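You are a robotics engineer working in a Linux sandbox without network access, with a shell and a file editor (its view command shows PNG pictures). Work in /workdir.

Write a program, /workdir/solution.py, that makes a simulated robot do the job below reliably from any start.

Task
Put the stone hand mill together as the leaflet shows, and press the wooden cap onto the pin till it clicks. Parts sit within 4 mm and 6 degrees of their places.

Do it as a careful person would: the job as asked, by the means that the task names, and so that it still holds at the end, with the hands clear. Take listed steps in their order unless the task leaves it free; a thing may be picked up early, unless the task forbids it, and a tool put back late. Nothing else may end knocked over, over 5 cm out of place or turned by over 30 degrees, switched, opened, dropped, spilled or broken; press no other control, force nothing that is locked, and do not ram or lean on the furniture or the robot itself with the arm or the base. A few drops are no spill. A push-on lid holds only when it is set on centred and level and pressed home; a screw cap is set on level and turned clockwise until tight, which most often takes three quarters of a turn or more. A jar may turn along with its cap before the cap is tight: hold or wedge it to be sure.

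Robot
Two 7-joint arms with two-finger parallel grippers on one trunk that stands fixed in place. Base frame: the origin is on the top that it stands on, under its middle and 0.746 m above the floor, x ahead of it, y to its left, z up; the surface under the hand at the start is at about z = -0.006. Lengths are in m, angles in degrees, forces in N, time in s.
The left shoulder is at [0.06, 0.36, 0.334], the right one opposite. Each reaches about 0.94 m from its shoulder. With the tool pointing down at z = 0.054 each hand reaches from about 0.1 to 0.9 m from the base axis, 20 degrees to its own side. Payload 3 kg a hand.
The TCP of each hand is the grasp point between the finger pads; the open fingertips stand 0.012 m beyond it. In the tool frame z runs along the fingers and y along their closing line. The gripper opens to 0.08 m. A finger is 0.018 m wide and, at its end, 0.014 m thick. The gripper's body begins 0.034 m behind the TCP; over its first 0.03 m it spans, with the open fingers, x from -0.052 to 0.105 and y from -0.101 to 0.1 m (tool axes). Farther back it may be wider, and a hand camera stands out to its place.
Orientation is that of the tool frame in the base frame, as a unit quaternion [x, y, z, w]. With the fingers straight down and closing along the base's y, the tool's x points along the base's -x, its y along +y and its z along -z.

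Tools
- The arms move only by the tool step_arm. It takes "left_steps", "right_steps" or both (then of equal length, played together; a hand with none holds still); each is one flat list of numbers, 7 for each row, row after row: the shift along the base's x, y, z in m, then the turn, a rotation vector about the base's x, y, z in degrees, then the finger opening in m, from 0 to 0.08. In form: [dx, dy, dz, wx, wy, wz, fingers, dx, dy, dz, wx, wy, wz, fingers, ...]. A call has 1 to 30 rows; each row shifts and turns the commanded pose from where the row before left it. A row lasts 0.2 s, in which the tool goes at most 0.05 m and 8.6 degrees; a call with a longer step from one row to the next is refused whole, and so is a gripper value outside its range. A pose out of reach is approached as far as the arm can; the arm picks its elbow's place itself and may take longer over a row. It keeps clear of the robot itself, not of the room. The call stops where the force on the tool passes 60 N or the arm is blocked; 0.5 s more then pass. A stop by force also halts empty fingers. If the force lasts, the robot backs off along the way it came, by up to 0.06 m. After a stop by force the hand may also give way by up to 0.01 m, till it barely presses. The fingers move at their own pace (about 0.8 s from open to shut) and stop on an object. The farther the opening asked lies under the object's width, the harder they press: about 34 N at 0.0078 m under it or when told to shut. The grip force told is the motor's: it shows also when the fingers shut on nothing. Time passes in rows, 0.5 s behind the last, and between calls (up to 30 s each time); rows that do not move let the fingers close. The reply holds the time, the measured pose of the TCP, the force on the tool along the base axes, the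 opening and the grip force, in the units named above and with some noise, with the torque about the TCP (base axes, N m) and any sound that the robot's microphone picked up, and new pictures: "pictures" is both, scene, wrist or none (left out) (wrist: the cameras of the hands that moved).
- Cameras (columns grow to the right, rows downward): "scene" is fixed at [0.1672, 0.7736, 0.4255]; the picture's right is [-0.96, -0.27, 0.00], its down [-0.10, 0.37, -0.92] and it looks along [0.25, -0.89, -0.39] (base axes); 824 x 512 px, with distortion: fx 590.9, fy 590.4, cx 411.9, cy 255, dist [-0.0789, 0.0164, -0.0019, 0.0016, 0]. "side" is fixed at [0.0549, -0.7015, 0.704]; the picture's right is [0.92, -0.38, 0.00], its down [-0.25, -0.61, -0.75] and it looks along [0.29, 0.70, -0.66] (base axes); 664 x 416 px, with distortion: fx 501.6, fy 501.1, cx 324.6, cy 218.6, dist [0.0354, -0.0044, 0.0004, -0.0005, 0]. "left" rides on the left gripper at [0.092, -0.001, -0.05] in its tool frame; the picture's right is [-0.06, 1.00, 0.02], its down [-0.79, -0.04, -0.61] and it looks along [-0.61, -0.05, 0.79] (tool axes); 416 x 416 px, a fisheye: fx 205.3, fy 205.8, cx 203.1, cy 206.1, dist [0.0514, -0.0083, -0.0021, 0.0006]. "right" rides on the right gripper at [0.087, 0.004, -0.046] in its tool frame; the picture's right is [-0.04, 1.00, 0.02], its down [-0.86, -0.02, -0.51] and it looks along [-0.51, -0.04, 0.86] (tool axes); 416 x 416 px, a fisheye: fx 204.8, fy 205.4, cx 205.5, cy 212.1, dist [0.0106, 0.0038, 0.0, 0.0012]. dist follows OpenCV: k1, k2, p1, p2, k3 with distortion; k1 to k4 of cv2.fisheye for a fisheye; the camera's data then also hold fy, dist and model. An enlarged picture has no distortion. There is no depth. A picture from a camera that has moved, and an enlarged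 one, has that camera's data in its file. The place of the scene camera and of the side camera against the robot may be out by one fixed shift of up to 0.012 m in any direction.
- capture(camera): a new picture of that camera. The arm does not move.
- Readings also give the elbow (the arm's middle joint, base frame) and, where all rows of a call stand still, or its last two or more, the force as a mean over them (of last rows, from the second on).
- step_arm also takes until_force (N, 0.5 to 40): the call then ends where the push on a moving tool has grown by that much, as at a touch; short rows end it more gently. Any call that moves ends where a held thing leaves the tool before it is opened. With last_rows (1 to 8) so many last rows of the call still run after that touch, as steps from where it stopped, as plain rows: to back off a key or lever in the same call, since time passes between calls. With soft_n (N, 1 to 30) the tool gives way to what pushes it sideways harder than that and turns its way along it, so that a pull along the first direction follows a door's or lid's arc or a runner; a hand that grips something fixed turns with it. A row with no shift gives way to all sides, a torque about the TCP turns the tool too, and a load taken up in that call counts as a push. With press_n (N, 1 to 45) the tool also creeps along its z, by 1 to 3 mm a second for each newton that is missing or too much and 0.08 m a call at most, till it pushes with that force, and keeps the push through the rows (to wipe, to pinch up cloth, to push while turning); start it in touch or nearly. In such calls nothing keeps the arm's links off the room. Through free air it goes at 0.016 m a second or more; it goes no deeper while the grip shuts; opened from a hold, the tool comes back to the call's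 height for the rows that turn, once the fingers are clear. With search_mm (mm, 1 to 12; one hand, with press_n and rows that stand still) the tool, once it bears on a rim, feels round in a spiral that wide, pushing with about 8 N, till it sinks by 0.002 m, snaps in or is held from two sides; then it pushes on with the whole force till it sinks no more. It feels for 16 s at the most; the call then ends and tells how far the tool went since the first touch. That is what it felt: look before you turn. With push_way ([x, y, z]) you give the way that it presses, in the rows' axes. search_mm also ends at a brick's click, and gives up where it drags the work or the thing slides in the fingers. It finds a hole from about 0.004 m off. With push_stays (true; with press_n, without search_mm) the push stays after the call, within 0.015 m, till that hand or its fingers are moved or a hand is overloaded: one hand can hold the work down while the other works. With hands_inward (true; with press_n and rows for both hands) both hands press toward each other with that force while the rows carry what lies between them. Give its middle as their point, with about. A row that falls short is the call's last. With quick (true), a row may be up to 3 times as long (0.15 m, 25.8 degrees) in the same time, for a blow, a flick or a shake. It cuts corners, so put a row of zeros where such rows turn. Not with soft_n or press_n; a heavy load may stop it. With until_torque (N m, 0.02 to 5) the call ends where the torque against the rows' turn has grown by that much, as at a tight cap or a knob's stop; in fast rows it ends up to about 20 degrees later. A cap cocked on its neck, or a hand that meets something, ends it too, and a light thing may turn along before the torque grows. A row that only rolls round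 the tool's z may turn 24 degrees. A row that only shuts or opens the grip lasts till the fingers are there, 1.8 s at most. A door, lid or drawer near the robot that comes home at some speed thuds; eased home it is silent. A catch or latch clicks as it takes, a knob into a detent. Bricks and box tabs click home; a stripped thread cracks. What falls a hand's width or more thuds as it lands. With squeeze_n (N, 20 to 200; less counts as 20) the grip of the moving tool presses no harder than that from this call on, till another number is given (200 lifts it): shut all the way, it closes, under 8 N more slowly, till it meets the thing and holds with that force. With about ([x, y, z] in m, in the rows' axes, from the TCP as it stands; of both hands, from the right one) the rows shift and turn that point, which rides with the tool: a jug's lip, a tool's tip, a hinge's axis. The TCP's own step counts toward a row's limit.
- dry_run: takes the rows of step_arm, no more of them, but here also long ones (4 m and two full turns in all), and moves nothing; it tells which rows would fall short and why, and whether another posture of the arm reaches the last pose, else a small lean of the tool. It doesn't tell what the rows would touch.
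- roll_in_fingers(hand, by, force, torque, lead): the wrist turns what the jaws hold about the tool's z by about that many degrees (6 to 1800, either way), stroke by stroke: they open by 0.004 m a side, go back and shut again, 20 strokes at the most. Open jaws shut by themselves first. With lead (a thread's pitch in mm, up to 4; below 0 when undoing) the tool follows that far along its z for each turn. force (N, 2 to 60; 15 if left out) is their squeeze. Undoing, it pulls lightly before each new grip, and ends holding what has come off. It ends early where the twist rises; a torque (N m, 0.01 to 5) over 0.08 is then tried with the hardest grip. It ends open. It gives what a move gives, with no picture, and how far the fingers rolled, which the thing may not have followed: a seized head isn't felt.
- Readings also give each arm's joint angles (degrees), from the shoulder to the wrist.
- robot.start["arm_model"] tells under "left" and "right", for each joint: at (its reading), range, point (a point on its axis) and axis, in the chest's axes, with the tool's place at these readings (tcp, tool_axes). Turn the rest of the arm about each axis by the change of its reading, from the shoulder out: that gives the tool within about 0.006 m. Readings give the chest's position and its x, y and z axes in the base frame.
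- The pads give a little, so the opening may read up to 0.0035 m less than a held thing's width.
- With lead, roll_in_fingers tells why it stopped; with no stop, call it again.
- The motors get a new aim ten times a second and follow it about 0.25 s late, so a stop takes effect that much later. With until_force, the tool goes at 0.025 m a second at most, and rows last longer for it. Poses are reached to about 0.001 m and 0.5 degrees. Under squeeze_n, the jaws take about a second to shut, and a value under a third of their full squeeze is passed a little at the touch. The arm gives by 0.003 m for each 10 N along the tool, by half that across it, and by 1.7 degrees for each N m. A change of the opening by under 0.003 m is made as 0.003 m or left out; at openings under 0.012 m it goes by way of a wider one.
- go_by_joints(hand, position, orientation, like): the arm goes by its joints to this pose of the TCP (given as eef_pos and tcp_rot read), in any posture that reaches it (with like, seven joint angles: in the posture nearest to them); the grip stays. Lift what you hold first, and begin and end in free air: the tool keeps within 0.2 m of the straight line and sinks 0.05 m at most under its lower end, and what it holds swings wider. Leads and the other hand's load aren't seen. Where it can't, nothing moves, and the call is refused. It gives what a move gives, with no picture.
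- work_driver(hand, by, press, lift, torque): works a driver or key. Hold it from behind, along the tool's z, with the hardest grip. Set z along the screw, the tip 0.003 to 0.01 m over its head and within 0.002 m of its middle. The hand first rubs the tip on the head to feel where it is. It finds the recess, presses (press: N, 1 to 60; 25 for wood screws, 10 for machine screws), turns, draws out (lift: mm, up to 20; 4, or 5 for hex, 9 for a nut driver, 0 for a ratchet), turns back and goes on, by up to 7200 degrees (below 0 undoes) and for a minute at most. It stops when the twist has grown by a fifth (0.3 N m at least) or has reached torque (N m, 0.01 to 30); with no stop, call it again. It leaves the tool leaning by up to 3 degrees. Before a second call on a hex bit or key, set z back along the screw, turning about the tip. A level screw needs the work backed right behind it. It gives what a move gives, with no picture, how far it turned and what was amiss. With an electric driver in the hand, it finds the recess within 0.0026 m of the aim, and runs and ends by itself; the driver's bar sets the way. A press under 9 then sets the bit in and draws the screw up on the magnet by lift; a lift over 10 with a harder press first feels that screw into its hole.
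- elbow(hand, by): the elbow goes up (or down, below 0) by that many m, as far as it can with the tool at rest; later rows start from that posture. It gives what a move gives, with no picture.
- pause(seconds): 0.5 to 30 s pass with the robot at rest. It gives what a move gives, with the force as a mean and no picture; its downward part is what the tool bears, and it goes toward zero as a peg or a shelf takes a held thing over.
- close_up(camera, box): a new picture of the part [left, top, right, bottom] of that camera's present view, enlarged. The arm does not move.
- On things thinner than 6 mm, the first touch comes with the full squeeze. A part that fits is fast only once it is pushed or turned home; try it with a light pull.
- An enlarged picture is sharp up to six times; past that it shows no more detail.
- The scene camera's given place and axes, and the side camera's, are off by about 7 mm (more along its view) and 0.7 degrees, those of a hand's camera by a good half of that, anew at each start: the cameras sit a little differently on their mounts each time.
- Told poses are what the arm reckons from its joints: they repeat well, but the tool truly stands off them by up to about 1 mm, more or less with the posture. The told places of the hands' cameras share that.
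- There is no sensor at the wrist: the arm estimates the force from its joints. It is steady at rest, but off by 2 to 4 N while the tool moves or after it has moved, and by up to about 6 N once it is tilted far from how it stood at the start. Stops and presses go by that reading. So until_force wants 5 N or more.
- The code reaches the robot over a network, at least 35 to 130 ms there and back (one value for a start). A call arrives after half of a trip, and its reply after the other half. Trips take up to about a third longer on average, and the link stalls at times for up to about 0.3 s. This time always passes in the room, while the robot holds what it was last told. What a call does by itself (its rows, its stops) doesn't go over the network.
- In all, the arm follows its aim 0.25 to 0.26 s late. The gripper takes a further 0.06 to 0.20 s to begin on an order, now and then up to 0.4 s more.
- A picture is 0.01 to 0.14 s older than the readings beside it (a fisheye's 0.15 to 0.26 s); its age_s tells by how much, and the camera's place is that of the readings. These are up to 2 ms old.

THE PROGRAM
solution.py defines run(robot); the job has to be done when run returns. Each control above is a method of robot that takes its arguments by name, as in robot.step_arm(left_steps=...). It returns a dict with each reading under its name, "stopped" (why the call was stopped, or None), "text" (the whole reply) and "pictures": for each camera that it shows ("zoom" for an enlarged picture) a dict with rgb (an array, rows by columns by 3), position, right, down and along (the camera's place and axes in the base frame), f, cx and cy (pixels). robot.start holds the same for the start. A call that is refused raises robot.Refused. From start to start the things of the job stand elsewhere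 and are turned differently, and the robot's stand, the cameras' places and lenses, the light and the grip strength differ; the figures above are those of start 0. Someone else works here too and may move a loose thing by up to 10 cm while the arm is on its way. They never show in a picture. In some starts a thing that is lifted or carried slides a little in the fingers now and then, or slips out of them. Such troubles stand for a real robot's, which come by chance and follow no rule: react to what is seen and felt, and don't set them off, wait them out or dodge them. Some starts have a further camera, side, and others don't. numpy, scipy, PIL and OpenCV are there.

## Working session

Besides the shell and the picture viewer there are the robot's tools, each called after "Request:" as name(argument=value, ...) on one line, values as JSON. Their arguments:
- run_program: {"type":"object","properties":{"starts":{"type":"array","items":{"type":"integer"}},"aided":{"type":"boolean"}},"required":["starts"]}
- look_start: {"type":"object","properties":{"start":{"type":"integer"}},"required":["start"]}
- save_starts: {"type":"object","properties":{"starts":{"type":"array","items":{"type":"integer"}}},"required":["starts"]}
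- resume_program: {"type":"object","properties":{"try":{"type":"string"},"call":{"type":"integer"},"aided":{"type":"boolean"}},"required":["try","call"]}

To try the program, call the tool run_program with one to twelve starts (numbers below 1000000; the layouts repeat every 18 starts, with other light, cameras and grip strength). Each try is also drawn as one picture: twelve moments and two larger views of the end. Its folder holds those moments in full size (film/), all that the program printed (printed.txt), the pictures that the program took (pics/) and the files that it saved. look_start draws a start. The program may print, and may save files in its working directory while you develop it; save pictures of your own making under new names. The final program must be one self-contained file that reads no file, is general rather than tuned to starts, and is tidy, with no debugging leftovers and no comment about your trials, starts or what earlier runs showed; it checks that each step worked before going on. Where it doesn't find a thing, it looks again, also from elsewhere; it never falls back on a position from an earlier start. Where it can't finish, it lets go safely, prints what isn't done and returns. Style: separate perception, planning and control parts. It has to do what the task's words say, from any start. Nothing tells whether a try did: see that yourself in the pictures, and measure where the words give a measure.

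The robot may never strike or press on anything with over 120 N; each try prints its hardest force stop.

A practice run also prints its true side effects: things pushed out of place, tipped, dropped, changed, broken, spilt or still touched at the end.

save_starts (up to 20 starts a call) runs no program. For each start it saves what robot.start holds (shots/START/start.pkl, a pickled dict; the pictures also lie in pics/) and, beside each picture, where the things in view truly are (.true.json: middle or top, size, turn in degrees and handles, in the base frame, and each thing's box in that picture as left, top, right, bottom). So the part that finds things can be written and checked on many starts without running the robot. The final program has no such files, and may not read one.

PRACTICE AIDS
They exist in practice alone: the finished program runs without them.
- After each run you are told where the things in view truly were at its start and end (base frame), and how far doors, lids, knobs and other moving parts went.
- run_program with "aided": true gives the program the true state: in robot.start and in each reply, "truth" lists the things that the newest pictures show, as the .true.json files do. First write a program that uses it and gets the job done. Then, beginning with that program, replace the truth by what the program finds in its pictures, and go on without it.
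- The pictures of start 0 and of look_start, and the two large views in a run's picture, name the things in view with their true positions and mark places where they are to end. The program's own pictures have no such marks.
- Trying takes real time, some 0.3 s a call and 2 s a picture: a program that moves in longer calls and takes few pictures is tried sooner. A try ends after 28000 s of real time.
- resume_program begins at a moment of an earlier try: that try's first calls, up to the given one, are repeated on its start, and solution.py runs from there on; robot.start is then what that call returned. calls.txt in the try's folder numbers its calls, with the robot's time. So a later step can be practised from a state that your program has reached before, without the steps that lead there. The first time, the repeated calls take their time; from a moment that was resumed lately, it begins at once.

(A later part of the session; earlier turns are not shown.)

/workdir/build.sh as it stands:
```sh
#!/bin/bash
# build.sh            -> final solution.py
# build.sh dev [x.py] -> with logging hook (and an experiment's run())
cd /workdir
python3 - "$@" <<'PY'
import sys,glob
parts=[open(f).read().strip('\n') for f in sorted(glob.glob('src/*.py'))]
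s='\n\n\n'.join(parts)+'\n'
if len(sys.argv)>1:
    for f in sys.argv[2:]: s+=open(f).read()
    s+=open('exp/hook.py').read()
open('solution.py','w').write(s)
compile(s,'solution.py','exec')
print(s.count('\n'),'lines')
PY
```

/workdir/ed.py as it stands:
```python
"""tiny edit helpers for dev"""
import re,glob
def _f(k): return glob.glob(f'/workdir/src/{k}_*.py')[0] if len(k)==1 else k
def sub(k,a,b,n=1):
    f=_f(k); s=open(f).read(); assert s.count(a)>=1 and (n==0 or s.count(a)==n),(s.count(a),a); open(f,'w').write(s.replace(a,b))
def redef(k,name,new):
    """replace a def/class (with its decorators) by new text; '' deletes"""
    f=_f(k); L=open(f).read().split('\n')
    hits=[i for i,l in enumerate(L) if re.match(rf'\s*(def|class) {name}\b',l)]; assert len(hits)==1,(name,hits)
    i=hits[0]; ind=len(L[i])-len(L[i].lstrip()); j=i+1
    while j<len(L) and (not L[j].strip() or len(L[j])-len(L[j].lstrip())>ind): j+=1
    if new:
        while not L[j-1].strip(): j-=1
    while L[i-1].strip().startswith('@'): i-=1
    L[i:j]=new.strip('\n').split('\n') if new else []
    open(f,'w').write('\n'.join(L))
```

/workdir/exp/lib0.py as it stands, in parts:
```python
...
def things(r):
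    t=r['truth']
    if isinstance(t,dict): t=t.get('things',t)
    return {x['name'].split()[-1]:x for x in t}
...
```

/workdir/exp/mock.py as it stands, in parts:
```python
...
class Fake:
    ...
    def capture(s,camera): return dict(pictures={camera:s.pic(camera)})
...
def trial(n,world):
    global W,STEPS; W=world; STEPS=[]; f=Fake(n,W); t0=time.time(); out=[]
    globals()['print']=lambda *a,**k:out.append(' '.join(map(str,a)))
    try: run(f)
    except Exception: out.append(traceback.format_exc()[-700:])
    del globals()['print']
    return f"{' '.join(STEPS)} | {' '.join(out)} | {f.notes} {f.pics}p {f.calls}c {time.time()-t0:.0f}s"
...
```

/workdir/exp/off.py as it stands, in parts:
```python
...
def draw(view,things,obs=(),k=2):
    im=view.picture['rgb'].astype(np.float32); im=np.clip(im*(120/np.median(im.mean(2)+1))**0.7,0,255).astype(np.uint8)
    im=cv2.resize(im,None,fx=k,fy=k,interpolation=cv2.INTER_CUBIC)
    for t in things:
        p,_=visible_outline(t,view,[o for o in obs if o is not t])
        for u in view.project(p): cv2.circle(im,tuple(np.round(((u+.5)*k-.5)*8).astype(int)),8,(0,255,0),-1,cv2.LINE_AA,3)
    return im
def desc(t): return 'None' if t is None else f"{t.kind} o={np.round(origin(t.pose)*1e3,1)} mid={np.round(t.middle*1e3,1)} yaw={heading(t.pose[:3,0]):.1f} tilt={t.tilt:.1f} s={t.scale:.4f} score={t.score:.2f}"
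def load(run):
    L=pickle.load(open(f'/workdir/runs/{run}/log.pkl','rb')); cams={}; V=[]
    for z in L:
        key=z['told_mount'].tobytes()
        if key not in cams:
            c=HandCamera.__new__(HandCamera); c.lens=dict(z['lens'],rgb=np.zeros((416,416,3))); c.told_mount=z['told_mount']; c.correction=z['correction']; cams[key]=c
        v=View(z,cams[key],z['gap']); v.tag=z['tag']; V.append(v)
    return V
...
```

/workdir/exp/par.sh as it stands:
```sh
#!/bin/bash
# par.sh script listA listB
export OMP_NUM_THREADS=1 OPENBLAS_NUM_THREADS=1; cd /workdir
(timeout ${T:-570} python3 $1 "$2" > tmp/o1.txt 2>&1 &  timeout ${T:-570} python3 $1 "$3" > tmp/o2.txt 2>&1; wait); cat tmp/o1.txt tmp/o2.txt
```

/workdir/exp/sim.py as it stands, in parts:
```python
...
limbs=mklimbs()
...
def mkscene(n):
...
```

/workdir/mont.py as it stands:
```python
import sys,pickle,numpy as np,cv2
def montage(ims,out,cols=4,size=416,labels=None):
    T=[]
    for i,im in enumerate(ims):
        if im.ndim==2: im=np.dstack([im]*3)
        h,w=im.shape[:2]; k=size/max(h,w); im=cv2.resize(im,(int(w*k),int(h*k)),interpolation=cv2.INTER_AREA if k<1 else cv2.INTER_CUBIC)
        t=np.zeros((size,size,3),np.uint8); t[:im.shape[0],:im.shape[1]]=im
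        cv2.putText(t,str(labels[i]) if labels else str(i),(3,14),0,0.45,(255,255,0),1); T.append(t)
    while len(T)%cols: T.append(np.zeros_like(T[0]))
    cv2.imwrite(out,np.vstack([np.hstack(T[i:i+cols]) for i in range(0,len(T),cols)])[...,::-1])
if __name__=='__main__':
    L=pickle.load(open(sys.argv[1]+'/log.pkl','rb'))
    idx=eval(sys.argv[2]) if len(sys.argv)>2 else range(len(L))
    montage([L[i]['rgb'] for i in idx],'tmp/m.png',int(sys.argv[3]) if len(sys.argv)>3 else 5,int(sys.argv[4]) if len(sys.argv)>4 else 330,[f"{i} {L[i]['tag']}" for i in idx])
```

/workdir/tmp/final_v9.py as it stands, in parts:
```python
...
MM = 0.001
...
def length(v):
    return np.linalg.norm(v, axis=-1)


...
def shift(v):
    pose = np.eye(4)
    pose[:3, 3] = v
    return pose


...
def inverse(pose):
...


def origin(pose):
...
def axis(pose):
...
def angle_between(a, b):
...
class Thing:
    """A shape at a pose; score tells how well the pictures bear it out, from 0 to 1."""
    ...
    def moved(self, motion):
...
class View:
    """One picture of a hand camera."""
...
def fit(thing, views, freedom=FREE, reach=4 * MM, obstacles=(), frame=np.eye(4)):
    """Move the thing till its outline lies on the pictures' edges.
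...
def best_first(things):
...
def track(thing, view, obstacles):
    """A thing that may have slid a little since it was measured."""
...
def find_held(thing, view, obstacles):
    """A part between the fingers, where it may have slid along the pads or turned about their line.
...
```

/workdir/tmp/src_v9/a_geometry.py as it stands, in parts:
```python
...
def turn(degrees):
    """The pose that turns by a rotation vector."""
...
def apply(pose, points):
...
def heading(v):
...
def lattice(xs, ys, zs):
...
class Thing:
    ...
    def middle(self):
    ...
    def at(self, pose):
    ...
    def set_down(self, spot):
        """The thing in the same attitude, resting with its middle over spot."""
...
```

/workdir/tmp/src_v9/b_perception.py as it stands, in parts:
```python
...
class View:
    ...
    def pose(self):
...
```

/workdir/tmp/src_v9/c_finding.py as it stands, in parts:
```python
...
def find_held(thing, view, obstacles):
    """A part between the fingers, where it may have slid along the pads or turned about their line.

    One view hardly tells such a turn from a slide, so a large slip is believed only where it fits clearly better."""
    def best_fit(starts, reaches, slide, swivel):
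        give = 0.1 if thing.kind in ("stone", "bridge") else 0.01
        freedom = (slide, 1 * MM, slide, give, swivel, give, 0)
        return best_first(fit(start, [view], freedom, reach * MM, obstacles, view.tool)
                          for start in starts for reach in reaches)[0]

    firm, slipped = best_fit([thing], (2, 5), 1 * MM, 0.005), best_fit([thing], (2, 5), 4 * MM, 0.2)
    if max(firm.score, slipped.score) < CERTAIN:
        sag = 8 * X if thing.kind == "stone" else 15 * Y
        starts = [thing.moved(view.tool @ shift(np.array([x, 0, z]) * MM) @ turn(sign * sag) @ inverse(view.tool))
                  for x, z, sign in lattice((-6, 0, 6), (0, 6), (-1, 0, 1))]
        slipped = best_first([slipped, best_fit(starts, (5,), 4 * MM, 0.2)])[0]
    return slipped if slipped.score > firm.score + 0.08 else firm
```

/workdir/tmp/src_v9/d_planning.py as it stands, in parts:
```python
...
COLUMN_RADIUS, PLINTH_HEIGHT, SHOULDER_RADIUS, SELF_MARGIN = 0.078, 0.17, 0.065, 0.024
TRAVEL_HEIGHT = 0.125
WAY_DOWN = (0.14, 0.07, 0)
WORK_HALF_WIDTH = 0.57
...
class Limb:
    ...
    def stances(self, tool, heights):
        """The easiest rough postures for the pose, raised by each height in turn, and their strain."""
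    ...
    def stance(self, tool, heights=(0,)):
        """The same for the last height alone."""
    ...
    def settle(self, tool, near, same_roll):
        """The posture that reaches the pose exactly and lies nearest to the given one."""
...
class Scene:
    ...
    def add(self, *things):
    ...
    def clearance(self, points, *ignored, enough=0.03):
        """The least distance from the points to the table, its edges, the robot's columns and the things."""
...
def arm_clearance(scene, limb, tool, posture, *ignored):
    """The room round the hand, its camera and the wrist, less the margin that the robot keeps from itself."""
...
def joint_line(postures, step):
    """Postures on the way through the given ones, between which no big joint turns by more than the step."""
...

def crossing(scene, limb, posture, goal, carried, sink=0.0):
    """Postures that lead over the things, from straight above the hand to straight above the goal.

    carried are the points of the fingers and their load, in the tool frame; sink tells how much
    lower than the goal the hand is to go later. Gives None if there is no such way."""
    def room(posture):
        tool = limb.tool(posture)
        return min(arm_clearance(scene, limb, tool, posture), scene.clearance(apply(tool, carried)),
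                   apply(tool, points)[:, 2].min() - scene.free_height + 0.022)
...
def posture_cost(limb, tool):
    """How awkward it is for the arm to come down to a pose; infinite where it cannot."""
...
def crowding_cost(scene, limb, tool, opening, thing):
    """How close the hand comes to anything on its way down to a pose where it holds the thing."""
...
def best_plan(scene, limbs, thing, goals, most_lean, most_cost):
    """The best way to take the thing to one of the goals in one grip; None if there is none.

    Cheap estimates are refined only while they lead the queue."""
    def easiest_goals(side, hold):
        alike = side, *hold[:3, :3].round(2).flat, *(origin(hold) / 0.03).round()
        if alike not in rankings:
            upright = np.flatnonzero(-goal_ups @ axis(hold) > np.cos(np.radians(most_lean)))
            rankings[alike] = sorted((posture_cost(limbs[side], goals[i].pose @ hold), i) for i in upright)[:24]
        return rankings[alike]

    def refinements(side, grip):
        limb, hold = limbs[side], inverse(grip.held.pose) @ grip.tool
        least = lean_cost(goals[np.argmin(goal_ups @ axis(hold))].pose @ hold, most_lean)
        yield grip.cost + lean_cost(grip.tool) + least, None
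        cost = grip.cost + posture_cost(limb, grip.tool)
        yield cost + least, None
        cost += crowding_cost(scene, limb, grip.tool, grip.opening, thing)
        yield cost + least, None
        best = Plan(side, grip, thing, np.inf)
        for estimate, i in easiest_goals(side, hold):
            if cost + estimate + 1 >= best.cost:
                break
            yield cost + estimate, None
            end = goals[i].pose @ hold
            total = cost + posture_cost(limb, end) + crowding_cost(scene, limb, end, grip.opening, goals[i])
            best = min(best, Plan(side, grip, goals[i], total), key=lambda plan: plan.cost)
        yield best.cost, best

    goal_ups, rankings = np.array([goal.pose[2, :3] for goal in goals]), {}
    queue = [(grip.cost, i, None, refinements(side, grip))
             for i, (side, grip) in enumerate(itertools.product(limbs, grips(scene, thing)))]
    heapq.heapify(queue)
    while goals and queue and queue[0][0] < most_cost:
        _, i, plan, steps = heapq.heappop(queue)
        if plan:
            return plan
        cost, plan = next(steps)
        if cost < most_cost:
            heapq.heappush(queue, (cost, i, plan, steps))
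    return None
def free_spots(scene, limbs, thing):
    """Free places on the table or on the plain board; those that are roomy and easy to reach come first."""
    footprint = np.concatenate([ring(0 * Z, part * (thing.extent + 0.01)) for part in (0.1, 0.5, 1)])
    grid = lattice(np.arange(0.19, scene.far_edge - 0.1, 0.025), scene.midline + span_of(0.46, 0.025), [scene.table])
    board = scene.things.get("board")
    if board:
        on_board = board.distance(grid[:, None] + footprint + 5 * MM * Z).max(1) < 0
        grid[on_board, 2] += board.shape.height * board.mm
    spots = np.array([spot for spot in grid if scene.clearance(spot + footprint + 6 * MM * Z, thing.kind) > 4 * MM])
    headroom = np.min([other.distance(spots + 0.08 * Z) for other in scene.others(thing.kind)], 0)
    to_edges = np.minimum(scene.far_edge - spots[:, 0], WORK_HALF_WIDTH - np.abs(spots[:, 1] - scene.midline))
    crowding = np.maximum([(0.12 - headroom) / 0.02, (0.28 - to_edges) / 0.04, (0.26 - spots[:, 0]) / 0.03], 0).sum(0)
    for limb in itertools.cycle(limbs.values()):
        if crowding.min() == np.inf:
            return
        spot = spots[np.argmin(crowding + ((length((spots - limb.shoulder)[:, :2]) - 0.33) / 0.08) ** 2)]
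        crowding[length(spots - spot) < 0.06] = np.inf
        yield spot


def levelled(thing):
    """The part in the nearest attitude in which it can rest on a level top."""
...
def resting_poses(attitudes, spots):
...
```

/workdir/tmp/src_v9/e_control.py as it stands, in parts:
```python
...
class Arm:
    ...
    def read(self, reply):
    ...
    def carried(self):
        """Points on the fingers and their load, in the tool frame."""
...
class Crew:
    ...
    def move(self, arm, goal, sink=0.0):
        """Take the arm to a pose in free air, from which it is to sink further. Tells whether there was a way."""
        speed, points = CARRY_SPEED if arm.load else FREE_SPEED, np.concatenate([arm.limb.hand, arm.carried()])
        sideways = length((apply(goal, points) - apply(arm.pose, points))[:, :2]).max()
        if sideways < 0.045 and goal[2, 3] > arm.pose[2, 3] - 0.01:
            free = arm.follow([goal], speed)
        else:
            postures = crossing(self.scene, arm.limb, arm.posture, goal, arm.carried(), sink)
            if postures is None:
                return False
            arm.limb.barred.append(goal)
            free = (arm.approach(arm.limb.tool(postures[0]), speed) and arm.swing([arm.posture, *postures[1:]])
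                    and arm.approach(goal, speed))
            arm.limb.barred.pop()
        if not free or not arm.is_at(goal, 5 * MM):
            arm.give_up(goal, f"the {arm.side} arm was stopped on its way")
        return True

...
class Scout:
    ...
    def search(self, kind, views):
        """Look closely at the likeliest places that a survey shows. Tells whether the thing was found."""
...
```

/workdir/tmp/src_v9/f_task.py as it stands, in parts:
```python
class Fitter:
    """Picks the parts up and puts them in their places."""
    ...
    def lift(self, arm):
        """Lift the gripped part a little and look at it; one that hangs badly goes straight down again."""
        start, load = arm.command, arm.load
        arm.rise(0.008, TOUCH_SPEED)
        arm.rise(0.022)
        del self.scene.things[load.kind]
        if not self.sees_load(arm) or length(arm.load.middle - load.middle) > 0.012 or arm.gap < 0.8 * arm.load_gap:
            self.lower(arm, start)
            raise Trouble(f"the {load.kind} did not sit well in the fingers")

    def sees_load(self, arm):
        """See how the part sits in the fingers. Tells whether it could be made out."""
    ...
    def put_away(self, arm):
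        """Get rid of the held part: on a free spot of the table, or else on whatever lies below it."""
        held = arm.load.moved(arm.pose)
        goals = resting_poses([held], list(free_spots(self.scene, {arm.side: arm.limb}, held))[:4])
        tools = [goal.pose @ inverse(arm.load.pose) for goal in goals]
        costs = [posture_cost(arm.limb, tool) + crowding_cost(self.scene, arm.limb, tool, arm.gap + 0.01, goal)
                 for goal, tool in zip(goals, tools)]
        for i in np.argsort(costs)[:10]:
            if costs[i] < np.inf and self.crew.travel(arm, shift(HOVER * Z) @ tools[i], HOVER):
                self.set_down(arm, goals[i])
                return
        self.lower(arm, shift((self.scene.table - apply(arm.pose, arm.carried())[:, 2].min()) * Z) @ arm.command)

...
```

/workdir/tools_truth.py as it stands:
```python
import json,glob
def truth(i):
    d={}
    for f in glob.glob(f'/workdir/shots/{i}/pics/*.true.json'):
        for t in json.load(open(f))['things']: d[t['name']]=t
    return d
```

View /workdir/tmp/m.png

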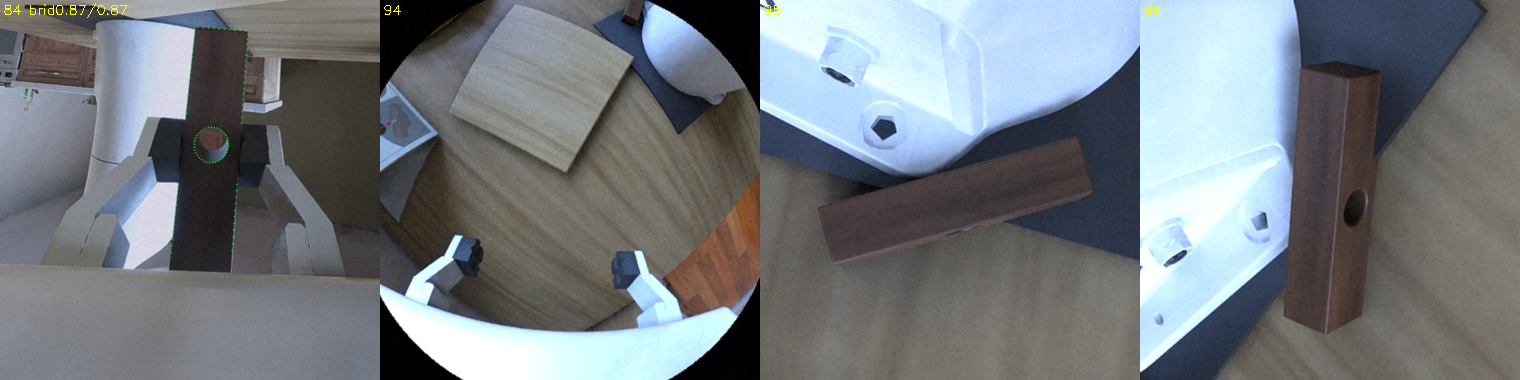

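```bash
cd /workdir && cat > tmp/slips.py <<'EOF'
import glob,re,numpy as np
num=r'\[\s*(-?[\d.]+)\s+(-?[\d.]+)\s+(-?[\d.]+)\s*\]'
for f in sorted(glob.glob('runs/0[2-4]*/trace.txt')):
    L=open(f).read().split('\n')
    for i,l in enumerate(L):
        m=re.search(r'!! the (\w+) slipped out',l) or re.search(r'DROP (\w+)',l)
        if not m: continue
        k=m.group(1); drop='DROP' in l
        if drop and not f.startswith(('runs/040','runs/045')): continue
        j=max(j for j in range(i) if re.search(rf'(find_held|track) {k}\(',L[j]))
        p=np.array(re.search(num,L[j].split(k+'(')[1]).groups(),float)
        g=[x for x in L[j:i] if '> insert' in x or '> set_down' in x]
        goal=np.array(re.search(num,g[-1].split(k+'(')[1]).groups(),float) if g else None
        moves=[np.array(re.search('ask '+num,x).groups(),float) for x in L[j:i+(0 if drop else 2)] if ' ask ' in x and re.search('ask '+num,x)]
        e=[x for x in L[i:] if f'> advance {k}' in x]
        n=L.index(e[0],i) if e else len(L)
        ids=[x for x in L[i:n] if f'identify {k}(' in x and float(re.search(r' q(-?[\d.]+)',x).group(1))>0.55]
        q=np.array(re.search(num,ids[-1].split(k+'(')[1]).groups(),float) if ids else None
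        a=p+sum(moves[:-1],np.zeros(3)); b=a+moves[-1]
        if q is None: d=-1
        else:
            t=np.clip(((q-a)[:2]@(b-a)[:2])/max((b-a)[:2]@(b-a)[:2],1e-6),0,1); d=np.linalg.norm((q-a-t*(b-a))[:2])
        print(f[5:17].ljust(12),'drop' if drop else 'SLIP',k.ljust(6),'d',int(d),'' if drop else (L[i+1].split('] ',1)[1].strip()[:10],moves[-1].round().tolist(),len(moves)),'' if q is None else q.round().tolist())
EOF
python3 tmp/slips.py > tmp/o.txt; grep SLIP tmp/o.txt; for k in pin bridge cap handle; do echo $k $(grep "drop $k" tmp/o.txt | awk '{print $5}' | sort -n); done; grep -h " J " runs/047_start131/trace.txt | sed 's/.* J //; s/dq.*ask//; s/err.*//' | head -24 | tr '\n' ';'
```

```text
022_start23/ SLIP stone  d 0 ('r  ask [ 0', [0.0, 0.0, 30.0], 2) [249.0, 265.0, 24.0]
022_start23/ SLIP stone  d 1 ('r  ask [ 0', [0.0, 0.0, 30.0], 2) [249.0, 264.0, 24.0]
022_start25/ SLIP bridge d 86 ('l J 2.9s d', [-24.0, -72.0, 18.0], 3) [440.0, 440.0, -1.0]
029_start62/ SLIP pin    d 63 ('r  ask [-0', [-1.0, -0.0, 84.0], 1) [372.0, -174.0, -0.0]
029_start68/ SLIP pin    d 13 ('l J 1.3s d', [163.0, 265.0, 10.0], 2) [398.0, -47.0, -1.0]
030_start62/ SLIP stone  d 11 ('r  ask [ 0', [0.0, 0.0, 22.0], 4) [310.0, 208.0, 19.0]
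030_start62/ SLIP stone  d 13 ('r  ask [ 0', [0.0, 0.0, 22.0], 4) [322.0, 212.0, 19.0]
030_start62/ SLIP stone  d 11 ("r {'until_", [-1.0, -1.0, -34.0], 1) [329.0, 217.0, 19.0]
030_start62/ SLIP stone  d 6 ("r {'until_", [0.0, -1.0, -34.0], 1) [334.0, 219.0, 19.0]
030_start62/ SLIP stone  d 1 ('r  ask [0.', [0.0, 0.0, 3.0], 3) [333.0, 218.0, 19.0]
030_start62/ SLIP stone  d 5 ('r  ask [ 0', [0.0, 0.0, 22.0], 4) [338.0, 220.0, 19.0]
030_start62/ SLIP stone  d 7 ('r  ask [ 0', [0.0, 0.0, 22.0], 4) [344.0, 221.0, 19.0]
030_start62/ SLIP stone  d -1 ("l {'until_", [-0.0, 0.0, -34.0], 1) 
030_start68/ SLIP stone  d 0 ('r  ask [-0', [-0.0, 0.0, 3.0], 3) [253.0, 270.0, 16.0]
030_start73/ SLIP stone  d 2 ('r  ask [ 0', [0.0, 0.0, 22.0], 4) [340.0, 369.0, 26.0]
030_start73/ SLIP bridge d 4 ('r  ask [ 0', [0.0, 0.0, 95.0], 1) [432.0, -205.0, 8.0]
030_start76/ SLIP pin    d 0 ('l  ask [-0', [-0.0, 0.0, 85.0], 1) [279.0, -117.0, 33.0]
034_start62/ SLIP stone  d 4 ('r  ask [-0', [-0.0, 1.0, 96.0], 1) [301.0, 210.0, 19.0]
034_start78/ SLIP bridge d 4 ('r J 1.2s d', [181.0, -2.0, -0.0], 2) [200.0, -0.0, 2.0]
034_start78/ SLIP bridge d 60 ('r  ask [  ', [0.0, -0.0, -105.0], 4) [369.0, 150.0, 12.0]
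034_start80/ SLIP stone  d 12 ('r  ask [-1', [-1.0, -0.0, 80.0], 1) [289.0, 204.0, 19.0]
035_start5/t SLIP bridge d 72 ('l J 2.6s d', [5.0, 10.0, 22.0], 2) [220.0, 279.0, 17.0]
035_start5/t SLIP bridge d 40 ('l  ask [  ', [0.0, -0.0, 110.0], 1) [245.0, 310.0, 18.0]
036_start10/ SLIP pin    d 0 ('r  ask [ 0', [0.0, 0.0, 85.0], 1) [363.0, -265.0, 40.0]
036_start10/ SLIP pin    d 105 ('r J 1.3s d', [-52.0, 189.0, -0.0], 2) [464.0, -300.0, 3.0]
036_start10/ SLIP bridge d -1 ('r  ask [-0', [-0.0, 0.0, 95.0], 1) 
036_start13/ SLIP pin    d 0 ('l  ask [-0', [-0.0, 0.0, 86.0], 1) [307.0, -197.0, 33.0]
036_start13/ SLIP stone  d 32 ('r  ask [-0', [-0.0, 0.0, 82.0], 1) [310.0, 266.0, 16.0]
036_start2/t SLIP pin    d 64 ('l  ask [ -', [-0.0, -1.0, 121.0], 1) [528.0, 448.0, 0.0]
037_start105 SLIP bridge d 2 ('l  ask [-0', [-0.0, 1.0, 86.0], 1) [221.0, -159.0, 10.0]
037_start105 SLIP bridge d 6 ('l  ask [ 0', [0.0, 0.0, 22.0], 3) [222.0, -153.0, 10.0]
037_start105 SLIP bridge d 2 ('l  ask [ 0', [1.0, 0.0, 86.0], 1) [223.0, -156.0, 10.0]
037_start78/ SLIP pin    d 48 ('l  ask [-0', [-0.0, 0.0, 85.0], 1) [421.0, -223.0, 9.0]
037_start78/ SLIP bridge d 177 ('l  ask [ 0', [1.0, 0.0, 95.0], 1) [55.0, -25.0, 4.0]
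038_start113 SLIP stone  d 51 ('r  ask [-0', [-0.0, -1.0, 87.0], 1) [216.0, 224.0, 24.0]
038_start114 SLIP bridge d 24 ('l  ask [ 0', [0.0, 0.0, 22.0], 3) [218.0, -375.0, 1.0]
038_start116 SLIP handle d 0 ('l  ask [-0', [-0.0, -0.0, 84.0], 1) [278.0, -252.0, 52.0]
038_start117 SLIP cap    d 14 ('r J 1.4s d', [34.0, 178.0, 5.0], 2) [393.0, -303.0, 15.0]
040_start101 SLIP bridge d 165 ('r J 1.4s d', [19.0, 25.0, 10.0], 2) [602.0, -418.0, 3.0]
040_start102 SLIP bridge d 46 ('r J 2.4s d', [-60.0, -110.0, 17.0], 2) [457.0, -313.0, 5.0]
040_start108 SLIP bridge d 49 ('r  ask [ -', [-0.0, -0.0, 169.0], 1) [451.0, -306.0, 3.0]
040_start109 SLIP stone  d 1 ('r  ask [ 0', [0.0, 0.0, 22.0], 4) [339.0, 367.0, 26.0]
040_start112 SLIP pin    d 0 ('r  ask [ 0', [0.0, 0.0, 85.0], 1) [279.0, -118.0, 34.0]
045_start104 SLIP pin    d 3 ('l  ask [ 0', [0.0, -0.0, 89.0], 1) [298.0, -182.0, 35.0]
045_start105 SLIP bridge d 1 ('r  ask [-0', [-1.0, 0.0, 85.0], 1) [291.0, 268.0, 11.0]
045_start113 SLIP bridge d 1 ('r  ask [ 0', [0.0, 0.0, 94.0], 1) [341.0, 453.0, 42.0]
045_start113 SLIP bridge d 79 ('l J 2.0s d', [-15.0, -0.0, -20.0], 2) [197.0, 267.0, 19.0]
045_start113 SLIP bridge d 59 ('r  ask [ 0', [0.0, -0.0, 85.0], 1) [330.0, 318.0, 18.0]
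045_start113 SLIP handle d 58 ('r  ask [  ', [0.0, -0.0, 121.0], 1) [448.0, -304.0, 10.0]
045_start113 SLIP handle d 2 ('r  ask [ 0', [0.0, 0.0, 22.0], 3) [448.0, -306.0, 10.0]
045_start117 SLIP bridge d 128 ('l J 1.6s d', [20.0, 16.0, 10.0], 2) [457.0, 498.0, 2.0]
047_start131 SLIP bridge d 162 ('l J 2.4s d', [-3.0, -1.0, -15.0], 2) [78.0, 262.0, 7.0]
pin 8 10 14 34 45 46 61 61 64 64 64 65 68 79 89 102 130 142 223 261
bridge 3 5 9 9 10 10 13 15 15 19 21 24 27 35 81
cap 5 28 31 39 39 40 43 47 64 76 88 110 165 247 396
handle -1 5 11 31 44 52 116 121 161 179 214 238
2.1s  [-153.1  154.7  241.8] ;4.4s  [-84.  216.2  18.1] ;2.7s  [-180.   158.8   17.9] ;2.2s  [  12.1 -237.1    0. ] ;3.9s  [ -39.6  102.8 -106.6] ;2.4s  [ 50.3   0.2 -83.1] ;2.4s  [-6.2 68.1 17.4] ;1.9s  [ 21.  -50.5  -0.2] ;1.6s  [-74.2 -38.2   9.3] ;2.8s  [ -0.9  34.1 -26.8] ;2.4s  [  9.2 -17.5  11.9] ;6.9s  [-10.3   4.6  20. ] ;2.2s  [-11.6   3.1  23.4] ;2.3s  [123.7  -4.2  -0.1] ;2.3s  [  16.7 -161.    -0.1] ;2.2s  [-121.9    8.2   -0.1] ;2.3s  [  25.8 -180.    55.9] ;1.8s  [112.2  -3.5 -55.9] ;14.5s  [ 34.6 116.4 -58.3] ;2.8s  [-14.7   1.6   0.1] ;2.8s  [ -5.7 -13.7  -0. ] ;15.9s  [ -12.1 -136.1  -10.5] ;2.8s  [-3.1 29.1 -0.1] ;2.8s  [26.8 10.1 -0.1] ;
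```

```bash
cd /workdir && cat > solution.py <<'EOF'
def run(robot):
    print(robot.start["stopped"]); print([l for l in robot.start["text"].split("\n") if not l.startswith(("left","chest","truth"))])
    for t in robot.capture(camera="right")["truth"]:
        if "handle" in str(t): print(t)
EOF
cat runs/046_start131/pics/639_zoom.json; grep -n "can_roll" -B1 -A4 src/a_geometry.py; grep -n "is_tall" -A3 src/a_geometry.py
```

```text
{"position": [0.3562, -0.291, 0.1522], "right": [-0.6873, 0.7232, -0.067], "down": [0.5587, 0.5854, 0.5874], "along": [0.4641, 0.3663, -0.8065], "f": 259.8, "cx": 173.1, "cy": 39.8, "age_s": 0.201}354-    @property
355:    def can_roll(self):
356-        return isinstance(self.shape, Turned) and 45 < self.tilt < 135
357-
358-    def on_axis(self, height):
359-        return apply(self.pose, height * self.mm * Z)
351:    def is_tall(self):
352-        return np.ptp(self.surface()[:, 2]) > 0.055
353-
354-    @property
```

Request:
resume_program(try="046_start131", call=593, aided=true)

```text
start 131: the program ran to its end; ended at 987 s after 1 calls; force stops 0; side effects: mill handle is still touched; picture: runs/048_start131/film.png
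truly, at the start (base frame, m): stone mill base middle [0.276, 0.0, 0.028], turned -98.0 degrees; steel pivot pin middle [0.331, -0.194, 0.043], turned 146.0 degrees; upper millstone middle [0.249, 0.266, 0.024], turned 150.0 degrees; wooden bridge middle [0.412, -0.35, 0.008], turned -86.0 degrees; wooden mill handle middle [0.42, -0.226, 0.046], turned 100.0 degrees; wooden pin cap middle [0.345, -0.364, 0.009], turned -66.0 degrees; hand mill leaflet middle [0.53, 0.037, 0.13], turned -83.0 degrees; beech socket board middle [0.287, -0.246, 0.01], turned -85.0 degrees
truly, at the end (base frame, m): stone mill base middle [0.276, 0.0, 0.028], turned -98.0 degrees; steel pivot pin middle [0.277, 0.0, 0.068], turned 149.0 degrees; upper millstone middle [0.276, 0.0, 0.068], turned 46.0 degrees; wooden bridge middle [0.277, -0.001, 0.083], turned 46.0 degrees; wooden mill handle middle [0.249, 0.055, 0.134], turned 145.0 degrees; wooden pin cap middle [0.277, -0.001, 0.106], turned -57.0 degrees; hand mill leaflet middle [0.53, 0.037, 0.13], turned -83.0 degrees; square beech board middle [0.263, 0.281, 0.002], turned -69.0 degrees; beech socket board middle [0.287, -0.246, 0.01], turned -85.0 degrees
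None
['clock: 986.5', 'right_eef_pos: [0.2451, 0.0421, 0.1868]', 'right_tcp_rot: [-0.611, 0.783, 0.073, 0.095]', 'right_wrist_force: [-1.2, -2.1, 12.8]', 'right_moment: [0.21, 0.02, 0.16]', 'right_finger_gap: 0.0228', 'right_gripper_force: 32.7', 'right_joint angles: [59.7, -6.9, 6.4, 156.4, 10.0, 17.2, -19.0]', 'right_elbow: [0.0739, -0.3181, 0.6582]', "right joints allow a turn about the tool's z of: [140.0, -200.0]"]
{'name': 'wooden mill handle', 'centre': [0.249, 0.055, 0.134], 'size': [0.029, 0.029, 0.098], 'yaw': 145.0, 'tilt': 12, 'foot_top_z': [0.082, 0.186]}
```

```bash
cd /workdir && cp tmp/final_v9.py solution.py && cat > tmp/h1.py <<'EOF'
exec(open('exp/off.py').read()); import json
V=load('047_start131'); cams={v.camera for v in V}
def pic(n,cam,gap):
    d=json.load(open(f'runs/046_start131/pics/{n}_zoom.json')); d['rgb']=cv2.imread(f'runs/046_start131/pics/{n}_zoom.png')[...,::-1].copy(); return View(d,cam,gap)
cam=V[70].camera; s=1.0668
t=Thing('handle',shift([0.42,-0.226,0.046-0.046*s]),s)
a=pic(634,cam,0.04); t=track(t,a,[]); print(desc(t),origin(a.tool),angle_between(axis(a.tool),-Z))
ims=[draw(a,[t],[t])]
load_=t.moved(inverse(a.tool))
for n,gap in ((639,0.025),(649,0.0228)):
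    v=pic(n,cam,gap); g=load_.moved(v.tool); h=find_held(g,v,[]); print(n,desc(g),'\n  ',desc(h),length(h.middle-g.middle))
    ims.append(draw(v,[h],[h]))
    b=best_first(fit(g.moved(shift(-d*MM*axis(g.pose))),[v],(4*MM,MM,4*MM,0.01,0.2,0.01,0),5*MM,[],v.tool) for d in (8,14,20,26))[0]
    print('   slid',desc(b),length(b.middle-g.middle)); ims.append(draw(v,[b],[b]))
montage(ims,'tmp/m.png',5,320)
EOF
python3 tmp/h1.py
```

```text
handle o=[ 419.4 -225.3   -3. ] mid=[ 419.4 -225.3   46.1] yaw=0.0 tilt=0.0 s=1.0668 score=0.80 [ 0.4201 -0.2262  0.0735] 0.030490522731756658
639 handle o=[ 419.4 -225.1   27.2] mid=[ 419.4 -225.1   76.2] yaw=0.0 tilt=0.0 s=1.0668 score=0.80 
   handle o=[ 409.5 -235.5   23.6] mid=[ 418.2 -227.4   71.2] yaw=-0.8 tilt=14.0 s=1.0668 score=0.40 0.005683220253029386
   slid handle o=[ 420.7 -225.5    0.2] mid=[ 421.  -224.9   49.2] yaw=0.0 tilt=0.8 s=1.0668 score=0.81 0.027054662192014217
649 handle o=[ 477.6 -305.6   39.4] mid=[ 466.5 -308.7   87.1] yaw=-27.4 tilt=13.6 s=1.0668 score=0.80 
   handle o=[ 480.9 -305.5   32.7] mid=[ 466.  -309.8   79.2] yaw=-28.1 tilt=18.5 s=1.0668 score=0.37 0.008013783406811137
   slid handle o=[ 484.3 -304.8   13.1] mid=[ 474.4 -307.4   61.1] yaw=-27.3 tilt=12.1 s=1.0668 score=0.85 0.027258772370013555
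```

View /workdir/tmp/m.png

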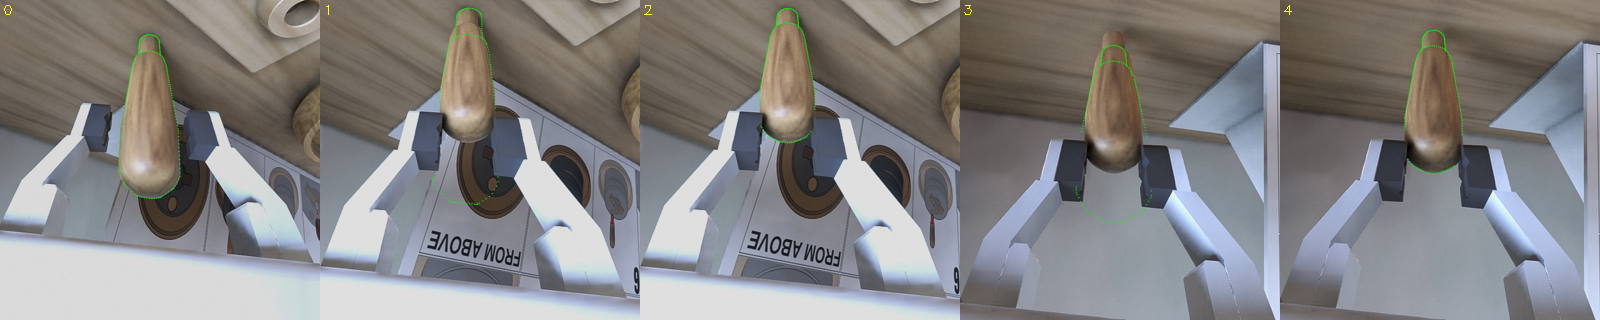

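```bash
cd /workdir && python3 - <<'EOF'
exec(open('ed.py').read())
sub('c','''                  for x, z, sign in lattice((-6, 0, 6), (0, 6), (-1, 0, 1))]
''','''                  for x, z, sign in lattice((-6, 0, 6), (0, 6), (-1, 0, 1))]
        starts += [thing.moved(shift(-depth * MM * Z)) for depth in range(12, 37, 6)]
''')
sub('f','''        held = arm.load.moved(arm.pose)
        goals = resting_poses([held], list(''','''        self.sees_load(arm)
        held = levelled(arm.load.moved(arm.pose))
        goals = resting_poses([held], list(''')
sub('d','''TRAVEL_HEIGHT = 0.125
''','''TRAVEL_HEIGHT, SHORT_HOP = 0.125, 0.1
''')
redef('d','crossing','''def crossing(scene, limb, posture, goal, carried, sink=0.0, low=False):
    """Postures that lead over the things, from straight above the hand to straight above the goal.

    carried are the points of the fingers and their load, in the tool frame; sink tells how much
    lower than the goal the hand is to go later. A low way stays near the table where there is ample room.
    Gives None if there is no such way."""
    def room(posture):
        tool = limb.tool(posture)
        return min(arm_clearance(scene, limb, tool, posture), scene.clearance(apply(tool, carried)),
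                   np.inf if low else apply(tool, points)[:, 2].min() - scene.free_height + 0.022)

    def ways(first, last):
        yield [first, last]
        halfway = limb.tool((first + last) / 2)
        inward = (origin(start) + origin(goal)) / 2 - origin(halfway) - 0.04 * X
        via = limb.settle(shift(inward * (X + Y)) @ halfway, (first + last) / 2, False)
        if limb.stance(limb.tool(via))[1] < np.inf:
            yield [first, via, last]

    start, points = limb.tool(posture), np.concatenate([limb.hand, limb.camera_body, carried])
    for level in range(-3 if low else 0, 10):
        floor = scene.free_height + 0.025 * level
        up, down = (max(floor - apply(pose, points)[:, 2].min(), 0) for pose in (start, goal))
        (_, at_goal, above), strain = limb.stances(goal, (-sink, 0, down))
        if strain == np.inf or arm_clearance(scene, limb, goal, at_goal) < 0:
            break
        first = limb.settle(shift(up * Z) @ start, posture, False)
        last = limb.settle(shift(down * Z) @ goal, above, True)
        needed = 0.02 if level < 0 else min(room(first) - 2 * MM, room(last) - 2 * MM, 0.012)
        for way in ways(first, last):
            if all(room(between) > needed for between in joint_line(way, 3)):
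                return way
    return None
''')
sub('e','''            postures = crossing(self.scene, arm.limb, arm.posture, goal, arm.carried(), sink)
''','''            low = arm.load is not None and length(origin(goal) - origin(arm.pose)) < 1.3 * SHORT_HOP
            postures = crossing(self.scene, arm.limb, arm.posture, goal, arm.carried(), sink, low)
''')
sub('d','''            rankings[alike] = sorted((posture_cost(limbs[side], goals[i].pose @ hold), i) for i in upright)[:24]
''','''            costs = [(tolls[i] + posture_cost(limbs[side], goals[i].pose @ hold), i) for i in upright]
            rankings[alike] = sorted(costs)[:24]
''')
sub('d','''            total = cost + posture_cost(limb, end) + crowding_cost(''','''            total = cost + tolls[i] + posture_cost(limb, end) + crowding_cost(''')
sub('d','''    goal_ups, rankings = np.array([goal.pose[2, :3] for goal in goals]), {}
''','''    goal_ups, rankings = np.array([goal.pose[2, :3] for goal in goals]), {}
    far = np.array([length(goal.middle - thing.middle) > SHORT_HOP for goal in goals])
    tolls = 4 * far * (not far.all())
''')
sub('d','''    Cheap estimates are refined only while they lead the queue."""''','''    Goals close by are preferred. Cheap estimates are refined only while they lead the queue."""''')
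sub('d','''    for limb in itertools.cycle(limbs.values()):
        if crowding.min()''','''    crowding += 3 * (length(spots - thing.foot) > 0.8 * SHORT_HOP)
    for limb in itertools.cycle(limbs.values()):
        if crowding.min()''')
sub('d','''those that are roomy and easy to reach come first''','''those that are near, roomy and easy to reach come first''')
EOF
./build.sh; awk 'length>120{print FILENAME":"FNR}' src/*.py; python3 tmp/h1.py | grep -v slid; cat exp/mock.py; cat exp/chain.py
```

```text
2222 lines
handle o=[ 419.4 -225.3   -3. ] mid=[ 419.4 -225.3   46.1] yaw=0.0 tilt=0.0 s=1.0668 score=0.80 [ 0.4201 -0.2262  0.0735] 0.030490522731756658
639 handle o=[ 419.4 -225.1   27.2] mid=[ 419.4 -225.1   76.2] yaw=0.0 tilt=0.0 s=1.0668 score=0.80 
   handle o=[ 420.7 -225.5    0.2] mid=[ 420.9 -224.9   49.3] yaw=0.0 tilt=0.7 s=1.0668 score=0.81 0.02696542893936521
649 handle o=[ 477.6 -305.6   39.4] mid=[ 466.5 -308.7   87.1] yaw=-27.4 tilt=13.6 s=1.0668 score=0.80 
   handle o=[ 484.2 -304.9   13.5] mid=[ 473.8 -307.5   61.3] yaw=-27.4 tilt=12.7 s=1.0668 score=0.81 0.02681300097561229
exec(open('exp/sim.py').read().split("if __name__")[0])
import traceback
class Fake:
    class Refused(Exception): pass
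    def __init__(s,n,W):
        s.start=pickle.load(open(f'shots/{n}/start.pkl','rb')); s.W=W; s.L=mklimbs(); s.notes=[]; s.pics=0; s.calls=0
        s.q={k:np.array(s.start[k+'_joint angles']) for k in s.L}; s.T={k:s.L[k].tool(s.q[k]) for k in s.L}; s.gap={k:0.08 for k in s.L}; s.held={}
    def note(s,t):
        t=t+'@'+'/'.join(f.name for f in traceback.extract_stack() if f.name in('grasp','insert','set_down','park','survey','calibrate','close_views','press_cap','release','raise_hands','find_base'))
        if t not in s.notes: s.notes.append(t)
    def reply(s,stopped=None,text=''):
        r=dict(stopped=stopped,text=text,clock=0); s.calls+=1
        for k in s.L: r.update({k+'_eef_pos':origin(s.T[k]).copy(),k+'_tcp_rot':Rotation.from_matrix(s.T[k][:3,:3]).as_quat(),k+'_finger_gap':s.gap[k],k+'_wrist_force':[0,0,0],k+'_joint angles':s.q[k]})
        return r
    def put(s,k,q):
        l=s.L[k]; s.q[k]=q; s.T[k]=T=l.tool(q)
        if k in s.held: s.W.add(s.held[k].moved(T))
        P=apply(T,l.body(q))
        for o in s.W.others():
            near=P[length(P-o.middle)<o.extent]
            if len(near) and o.distance(near).min()<0.001: s.note(f'{k[0]} hits {o.kind}')
        if s.W.clearance(P,*s.W.things)<-0.005: s.note(f'{k[0]} edge')
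        if abs(swivel(l,q))>25: s.note(f'{k[0]} swivel')
        R=np.array(model[k]['range'])
        if ((q<R[:,0])|(q>R[:,1])).any(): s.note(f'{k[0]} limit{np.flatnonzero((q<R[:,0])|(q>R[:,1]))+1}')
    def step_arm(s,**a):
        k='left' if 'left_steps' in a else 'right'; rows=np.reshape(a[k+'_steps'],(-1,7)); T=s.T[k]
        assert len(rows)<=30 and length(rows[:,:3]).max()<=0.05 and length(rows[:,3:6]).max()<=8.6 and 0<=rows[0,6]<=0.08
        for i,r in enumerate(rows):
            T=shift(r[:3])@turn_about(origin(T),r[3:6])@T
            if i%4==3 or i==len(rows)-1: s.put(k,s.L[k].settle(T,s.q[k],False))
        g=rows[-1,6]
        if g==0 and k not in s.held and s.gap[k]>0:
            o=min((s.W.things[x] for x in SEATS),key=lambda o:o.distance(origin(T)[None])[0])
            s.gap[k]=0
            if o.distance(origin(T)[None])[0]<0.015: s.held[k]=EXPECT[0].moved(inverse(T)); s.gap[k]=EXPECT[1]
        elif g>0:
            h=s.held.pop(k,None); s.gap[k]=g
            if h and h.kind=='bridge' and s.W.is_over_bed(s.W.things['bridge']): s.W.add(s.W.things['bridge'].moved(shift(-0.0035*Z)))
        if 'until_force' in a and s.gap[k]==0: return s.reply('force','heard: snap')
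        return s.reply()
    def go_by_joints(s,hand,position,orientation,like):
        for q in joint_line([s.q[hand],np.array(like)],4): s.put(hand,q)
        return s.reply()
    def pause(s,seconds): return s.reply()
    def pic(s,k):
        s.pics+=1; P=s.T[k]@s.L[k].camera.told_mount
        return dict(S0['pictures'][k],position=origin(P),right=P[:3,0],down=P[:3,1],along=P[:3,2])
    def capture(s,camera): return dict(pictures={camera:s.pic(camera)})
    def close_up(s,camera,box): return dict(pictures={'zoom':s.pic(camera)})
EXPECT=[None,0]; _pick=Fitter.grasp
def _pk(self,arm,thing,grip): EXPECT[:]=grip.held,grip.width; STEPS.append(thing.kind[0]+arm.side[0].upper()); return _pick(self,arm,thing,grip)
Fitter.grasp=_pk
_lo=lookout
def lookout(scene,limb,entry,load,gap):
    p=_lo(scene,limb,entry,load,gap); v=limb.camera.preview(p,gap)
    STEPS[-1]+=f"({length((origin(p)-origin(entry))[:2])*1e3:.0f}:"+','.join(f"{v.shows(landmarks(scene.things[n],load.kind),[load.moved(p),*scene.others(n)]).mean():.1f}" for n in TAKERS[load.kind])+')'
    return p
def true(kind,views=None):
    t=W.things[kind]
    if views is not None and sum(len(visible_outline(t,v,W.others(kind))[0])>=8 for v in views)<min(2,max(len(views),1)): return replace(t,score=0)
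    return replace(t,score=0.8)
overview=lambda v,s:[true('base'),true('leaflet')]
calibrate=lambda cam,v,c,r,k:W.things['base'].on_axis(BED_HEIGHT)[2]
measure_base=lambda f,v:true('base')
find_board=lambda v,sp,s,o:[true(k) for k in('board','rack') if k in W.things]
candidates=lambda kind,sc,sp,v,o=(),count=1:[t for t in [true(kind,v)] if t.score]
identify=refine=lambda g,v,o:true(g.kind,v)
track=find_held=lambda t,v,o:true(t.kind,[v])
def trial(n,world):
    global W,STEPS; W=world; STEPS=[]; f=Fake(n,W); t0=time.time(); out=[]
    globals()['print']=lambda *a,**k:out.append(' '.join(map(str,a)))
    try: run(f)
    except Exception: out.append(traceback.format_exc()[-700:])
    del globals()['print']
    return f"{' '.join(STEPS)} | {' '.join(out)} | {f.notes} {f.pics}p {f.calls}c {time.time()-t0:.0f}s"
if __name__=='__main__' and len(sys.argv)>1:
    for n in eval(sys.argv[1]): print(n,trial(n,mkscene(n)),flush=True)
_n=__name__; __name__='x'
exec(open('exp/drop.py').read())
def chain(sc,kind):
    [x.barred.clear() for x in limbs.values()]; txt=''
    for step in range(7):
        thing=sc.things[kind]; p=next_move(sc,limbs,thing)
        if p is None: return False,txt+' NONE'
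        txt+=f" {'DRAG' if p.grip.opening==0 else ''}{p.side[0]}{p.cost:.0f}({angle_between(axis(p.grip.tool),-Z):.0f}>{angle_between(axis(p.end),-Z):.0f})"; sc.add(p.goal)
        if p.final: return True,txt
    return False,txt
if _n=='__main__':
  for kind,seeds in eval(sys.argv[1]):
    bad=[]; t0=time.time(); lens=[]
    for seed in seeds:
        for n in range(18):
            sc,t=dropped(n,kind,seed); im=plot(sc,t); t1=time.time(); ok,txt=chain(sc,kind); lens.append(len(txt.split()))
            if not ok: bad.append((f'{n}/{seed}',im))
            if not ok or 'DRAG' in txt or lens[-1]>2+(kind=="bridge")+(t.tilt>150): print(' ',kind,n,seed,txt,round(time.time()-t1),flush=True)
    print(kind,len(bad),'of',len(lens),np.bincount(lens),round(time.time()-t0),flush=True)
    if bad: montage([b[1] for b in bad[:28]],f'tmp/drop_{kind}.png',7,220,[b[0] for b in bad[:28]])
```

```bash
cd /workdir && cat > exp/mock2.py <<'EOF'
_n=__name__; __name__='x'
exec(open('exp/mock.py').read())
_sd=Fitter.set_down; H=[]; C=[]
_put=Fake.put
def _p2(s,k,q):
    _put(s,k,q)
    if k in s.held:
        t=s.held[k].moved(s.T[k]); H.append(t.middle[2]-s.W.table)
Fake.put=_p2
def _sd2(self,arm,goal):
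    H.clear(); a=arm.load.moved(arm.pose); _sd(self,arm,goal)
    STEPS[-1]+=f"[t{angle_between(a.pose[2,:3],goal.pose[2,:3]):.0f} d{length(a.middle-goal.middle)*1e3:.0f} h{max(H)*1e3:.0f}]"
Fitter.set_down=_sd2
kind=sys.argv[2] if len(sys.argv)>2 else 'bridge'
for n in eval(sys.argv[1]):
    w=mkscene(n); t=w.things[kind]
    if kind=='bridge': u=t.at(turn(heading(t.pose[:3,0])*Z)@turn(90*X))
    else: u=t.at(turn(n*50*Z)@turn((180 if kind=='cap' and n%2 else 90)*X))
    w.add(u.set_down(t.foot))
    print(n,re.sub(r'\([^)]*\)','',trial(n,w)),flush=True)
EOF
exp/par.sh exp/mock2.py "range(9)" "range(9,18)" 2>&1 | cut -c1-220
```

```text
0 pL sR sR bL[t90 d555 h216] bR[t90 d62 h115] bR cR hL | The mill is assembled. | [] 121p 364c 46s
1 pL sR sR bL[t90 d511 h191] bL[t90 d95 h91] bR cL hL | The mill is assembled. | [] 121p 367c 69s
2 pL sR sR bL[t90 d445 h169] bL[t90 d65 h94] bR cL hL | The mill is assembled. | ['r edge@raise_hands', 'r edge@find_base/park'] 121p 370c 30s
3 pL sR sR bR[t0 d74 h60] bR[t90 d665 h239] bL[t90 d61 h89] bR cR hR | The mill is assembled. | [] 128p 392c 50s
4 pR sR sR bL[t90 d469 h166] bL[t90 d62 h116] bR cL hL | The mill is assembled. | [] 121p 370c 127s
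5 pL sR sR bR[t0 d619 h160] bL[t90 d3 h94] bL[t90 d64 h94] bR cL hR | The mill is assembled. | ['r edge@raise_hands', 'r edge@find_base'] 128p 402c 37s
6 pL sR sR bR[t0 d77 h59] bR[t90 d588 h188] bR[t90 d60 h88] bR cL hR | The mill is assembled. | [] 128p 389c 69s
7 pL sR sR bL[t90 d64 h116] bL[t90 d67 h91] bR cL hL | The mill is assembled. | ['r edge@raise_hands', 'r edge@find_base/park'] 121p 367c 36s
8 pR sR sR bR[t90 d590 h196] bR[t90 d65 h94] bR cR hL | The mill is assembled. | [] 121p 359c 38s
9 pL sR sR bR[t90 d647 h234] bL[t90 d65 h94] bR cR hR | The mill is assembled. | [] 121p 362c 32s
10 pR sL sL bR[t90 d580 h197] bR[t90 d63 h92] bR cR hL[t4 d625 h146] hL | The mill is assembled. | [] 128p 396c 46s
11 pR sR sR bR[t0 d58 h135] bR[t90 d726 h242] bL[t90 d63 h92] bR cL hR | The mill is assembled. | [] 128p 390c 59s
12 pR sR sR bR[t0 d62 h60] bR[t90 d183 h190] bL[t90 d724 h215] bR cR hR | The mill is assembled. | [] 128p 390c 63s
13 pL sR sR bL[t0 d616 h155] bL[t90 d211 h190] bL[t90 d61 h90] bR cL hL | The mill is assembled. | [] 128p 397c 62s
14 pL sR sR bR[t90 d654 h215] bL[t90 d62 h90] bL cL hR | The mill is assembled. | [] 121p 365c 31s
15 pL sR sR bR[t90 d254 h188] bR[t90 d60 h88] bR cL hL | The mill is assembled. | [] 121p 364c 33s
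16 pR sR sR bR[t90 d51 h91] bR[t90 d62 h91] bL cR hL | The mill is assembled. | [] 121p 358c 23s
17 pR sL sL bR[t90 d545 h191] bR[t90 d62 h91] bL cR hL | The mill is assembled. | [] 121p 384c 38s
```

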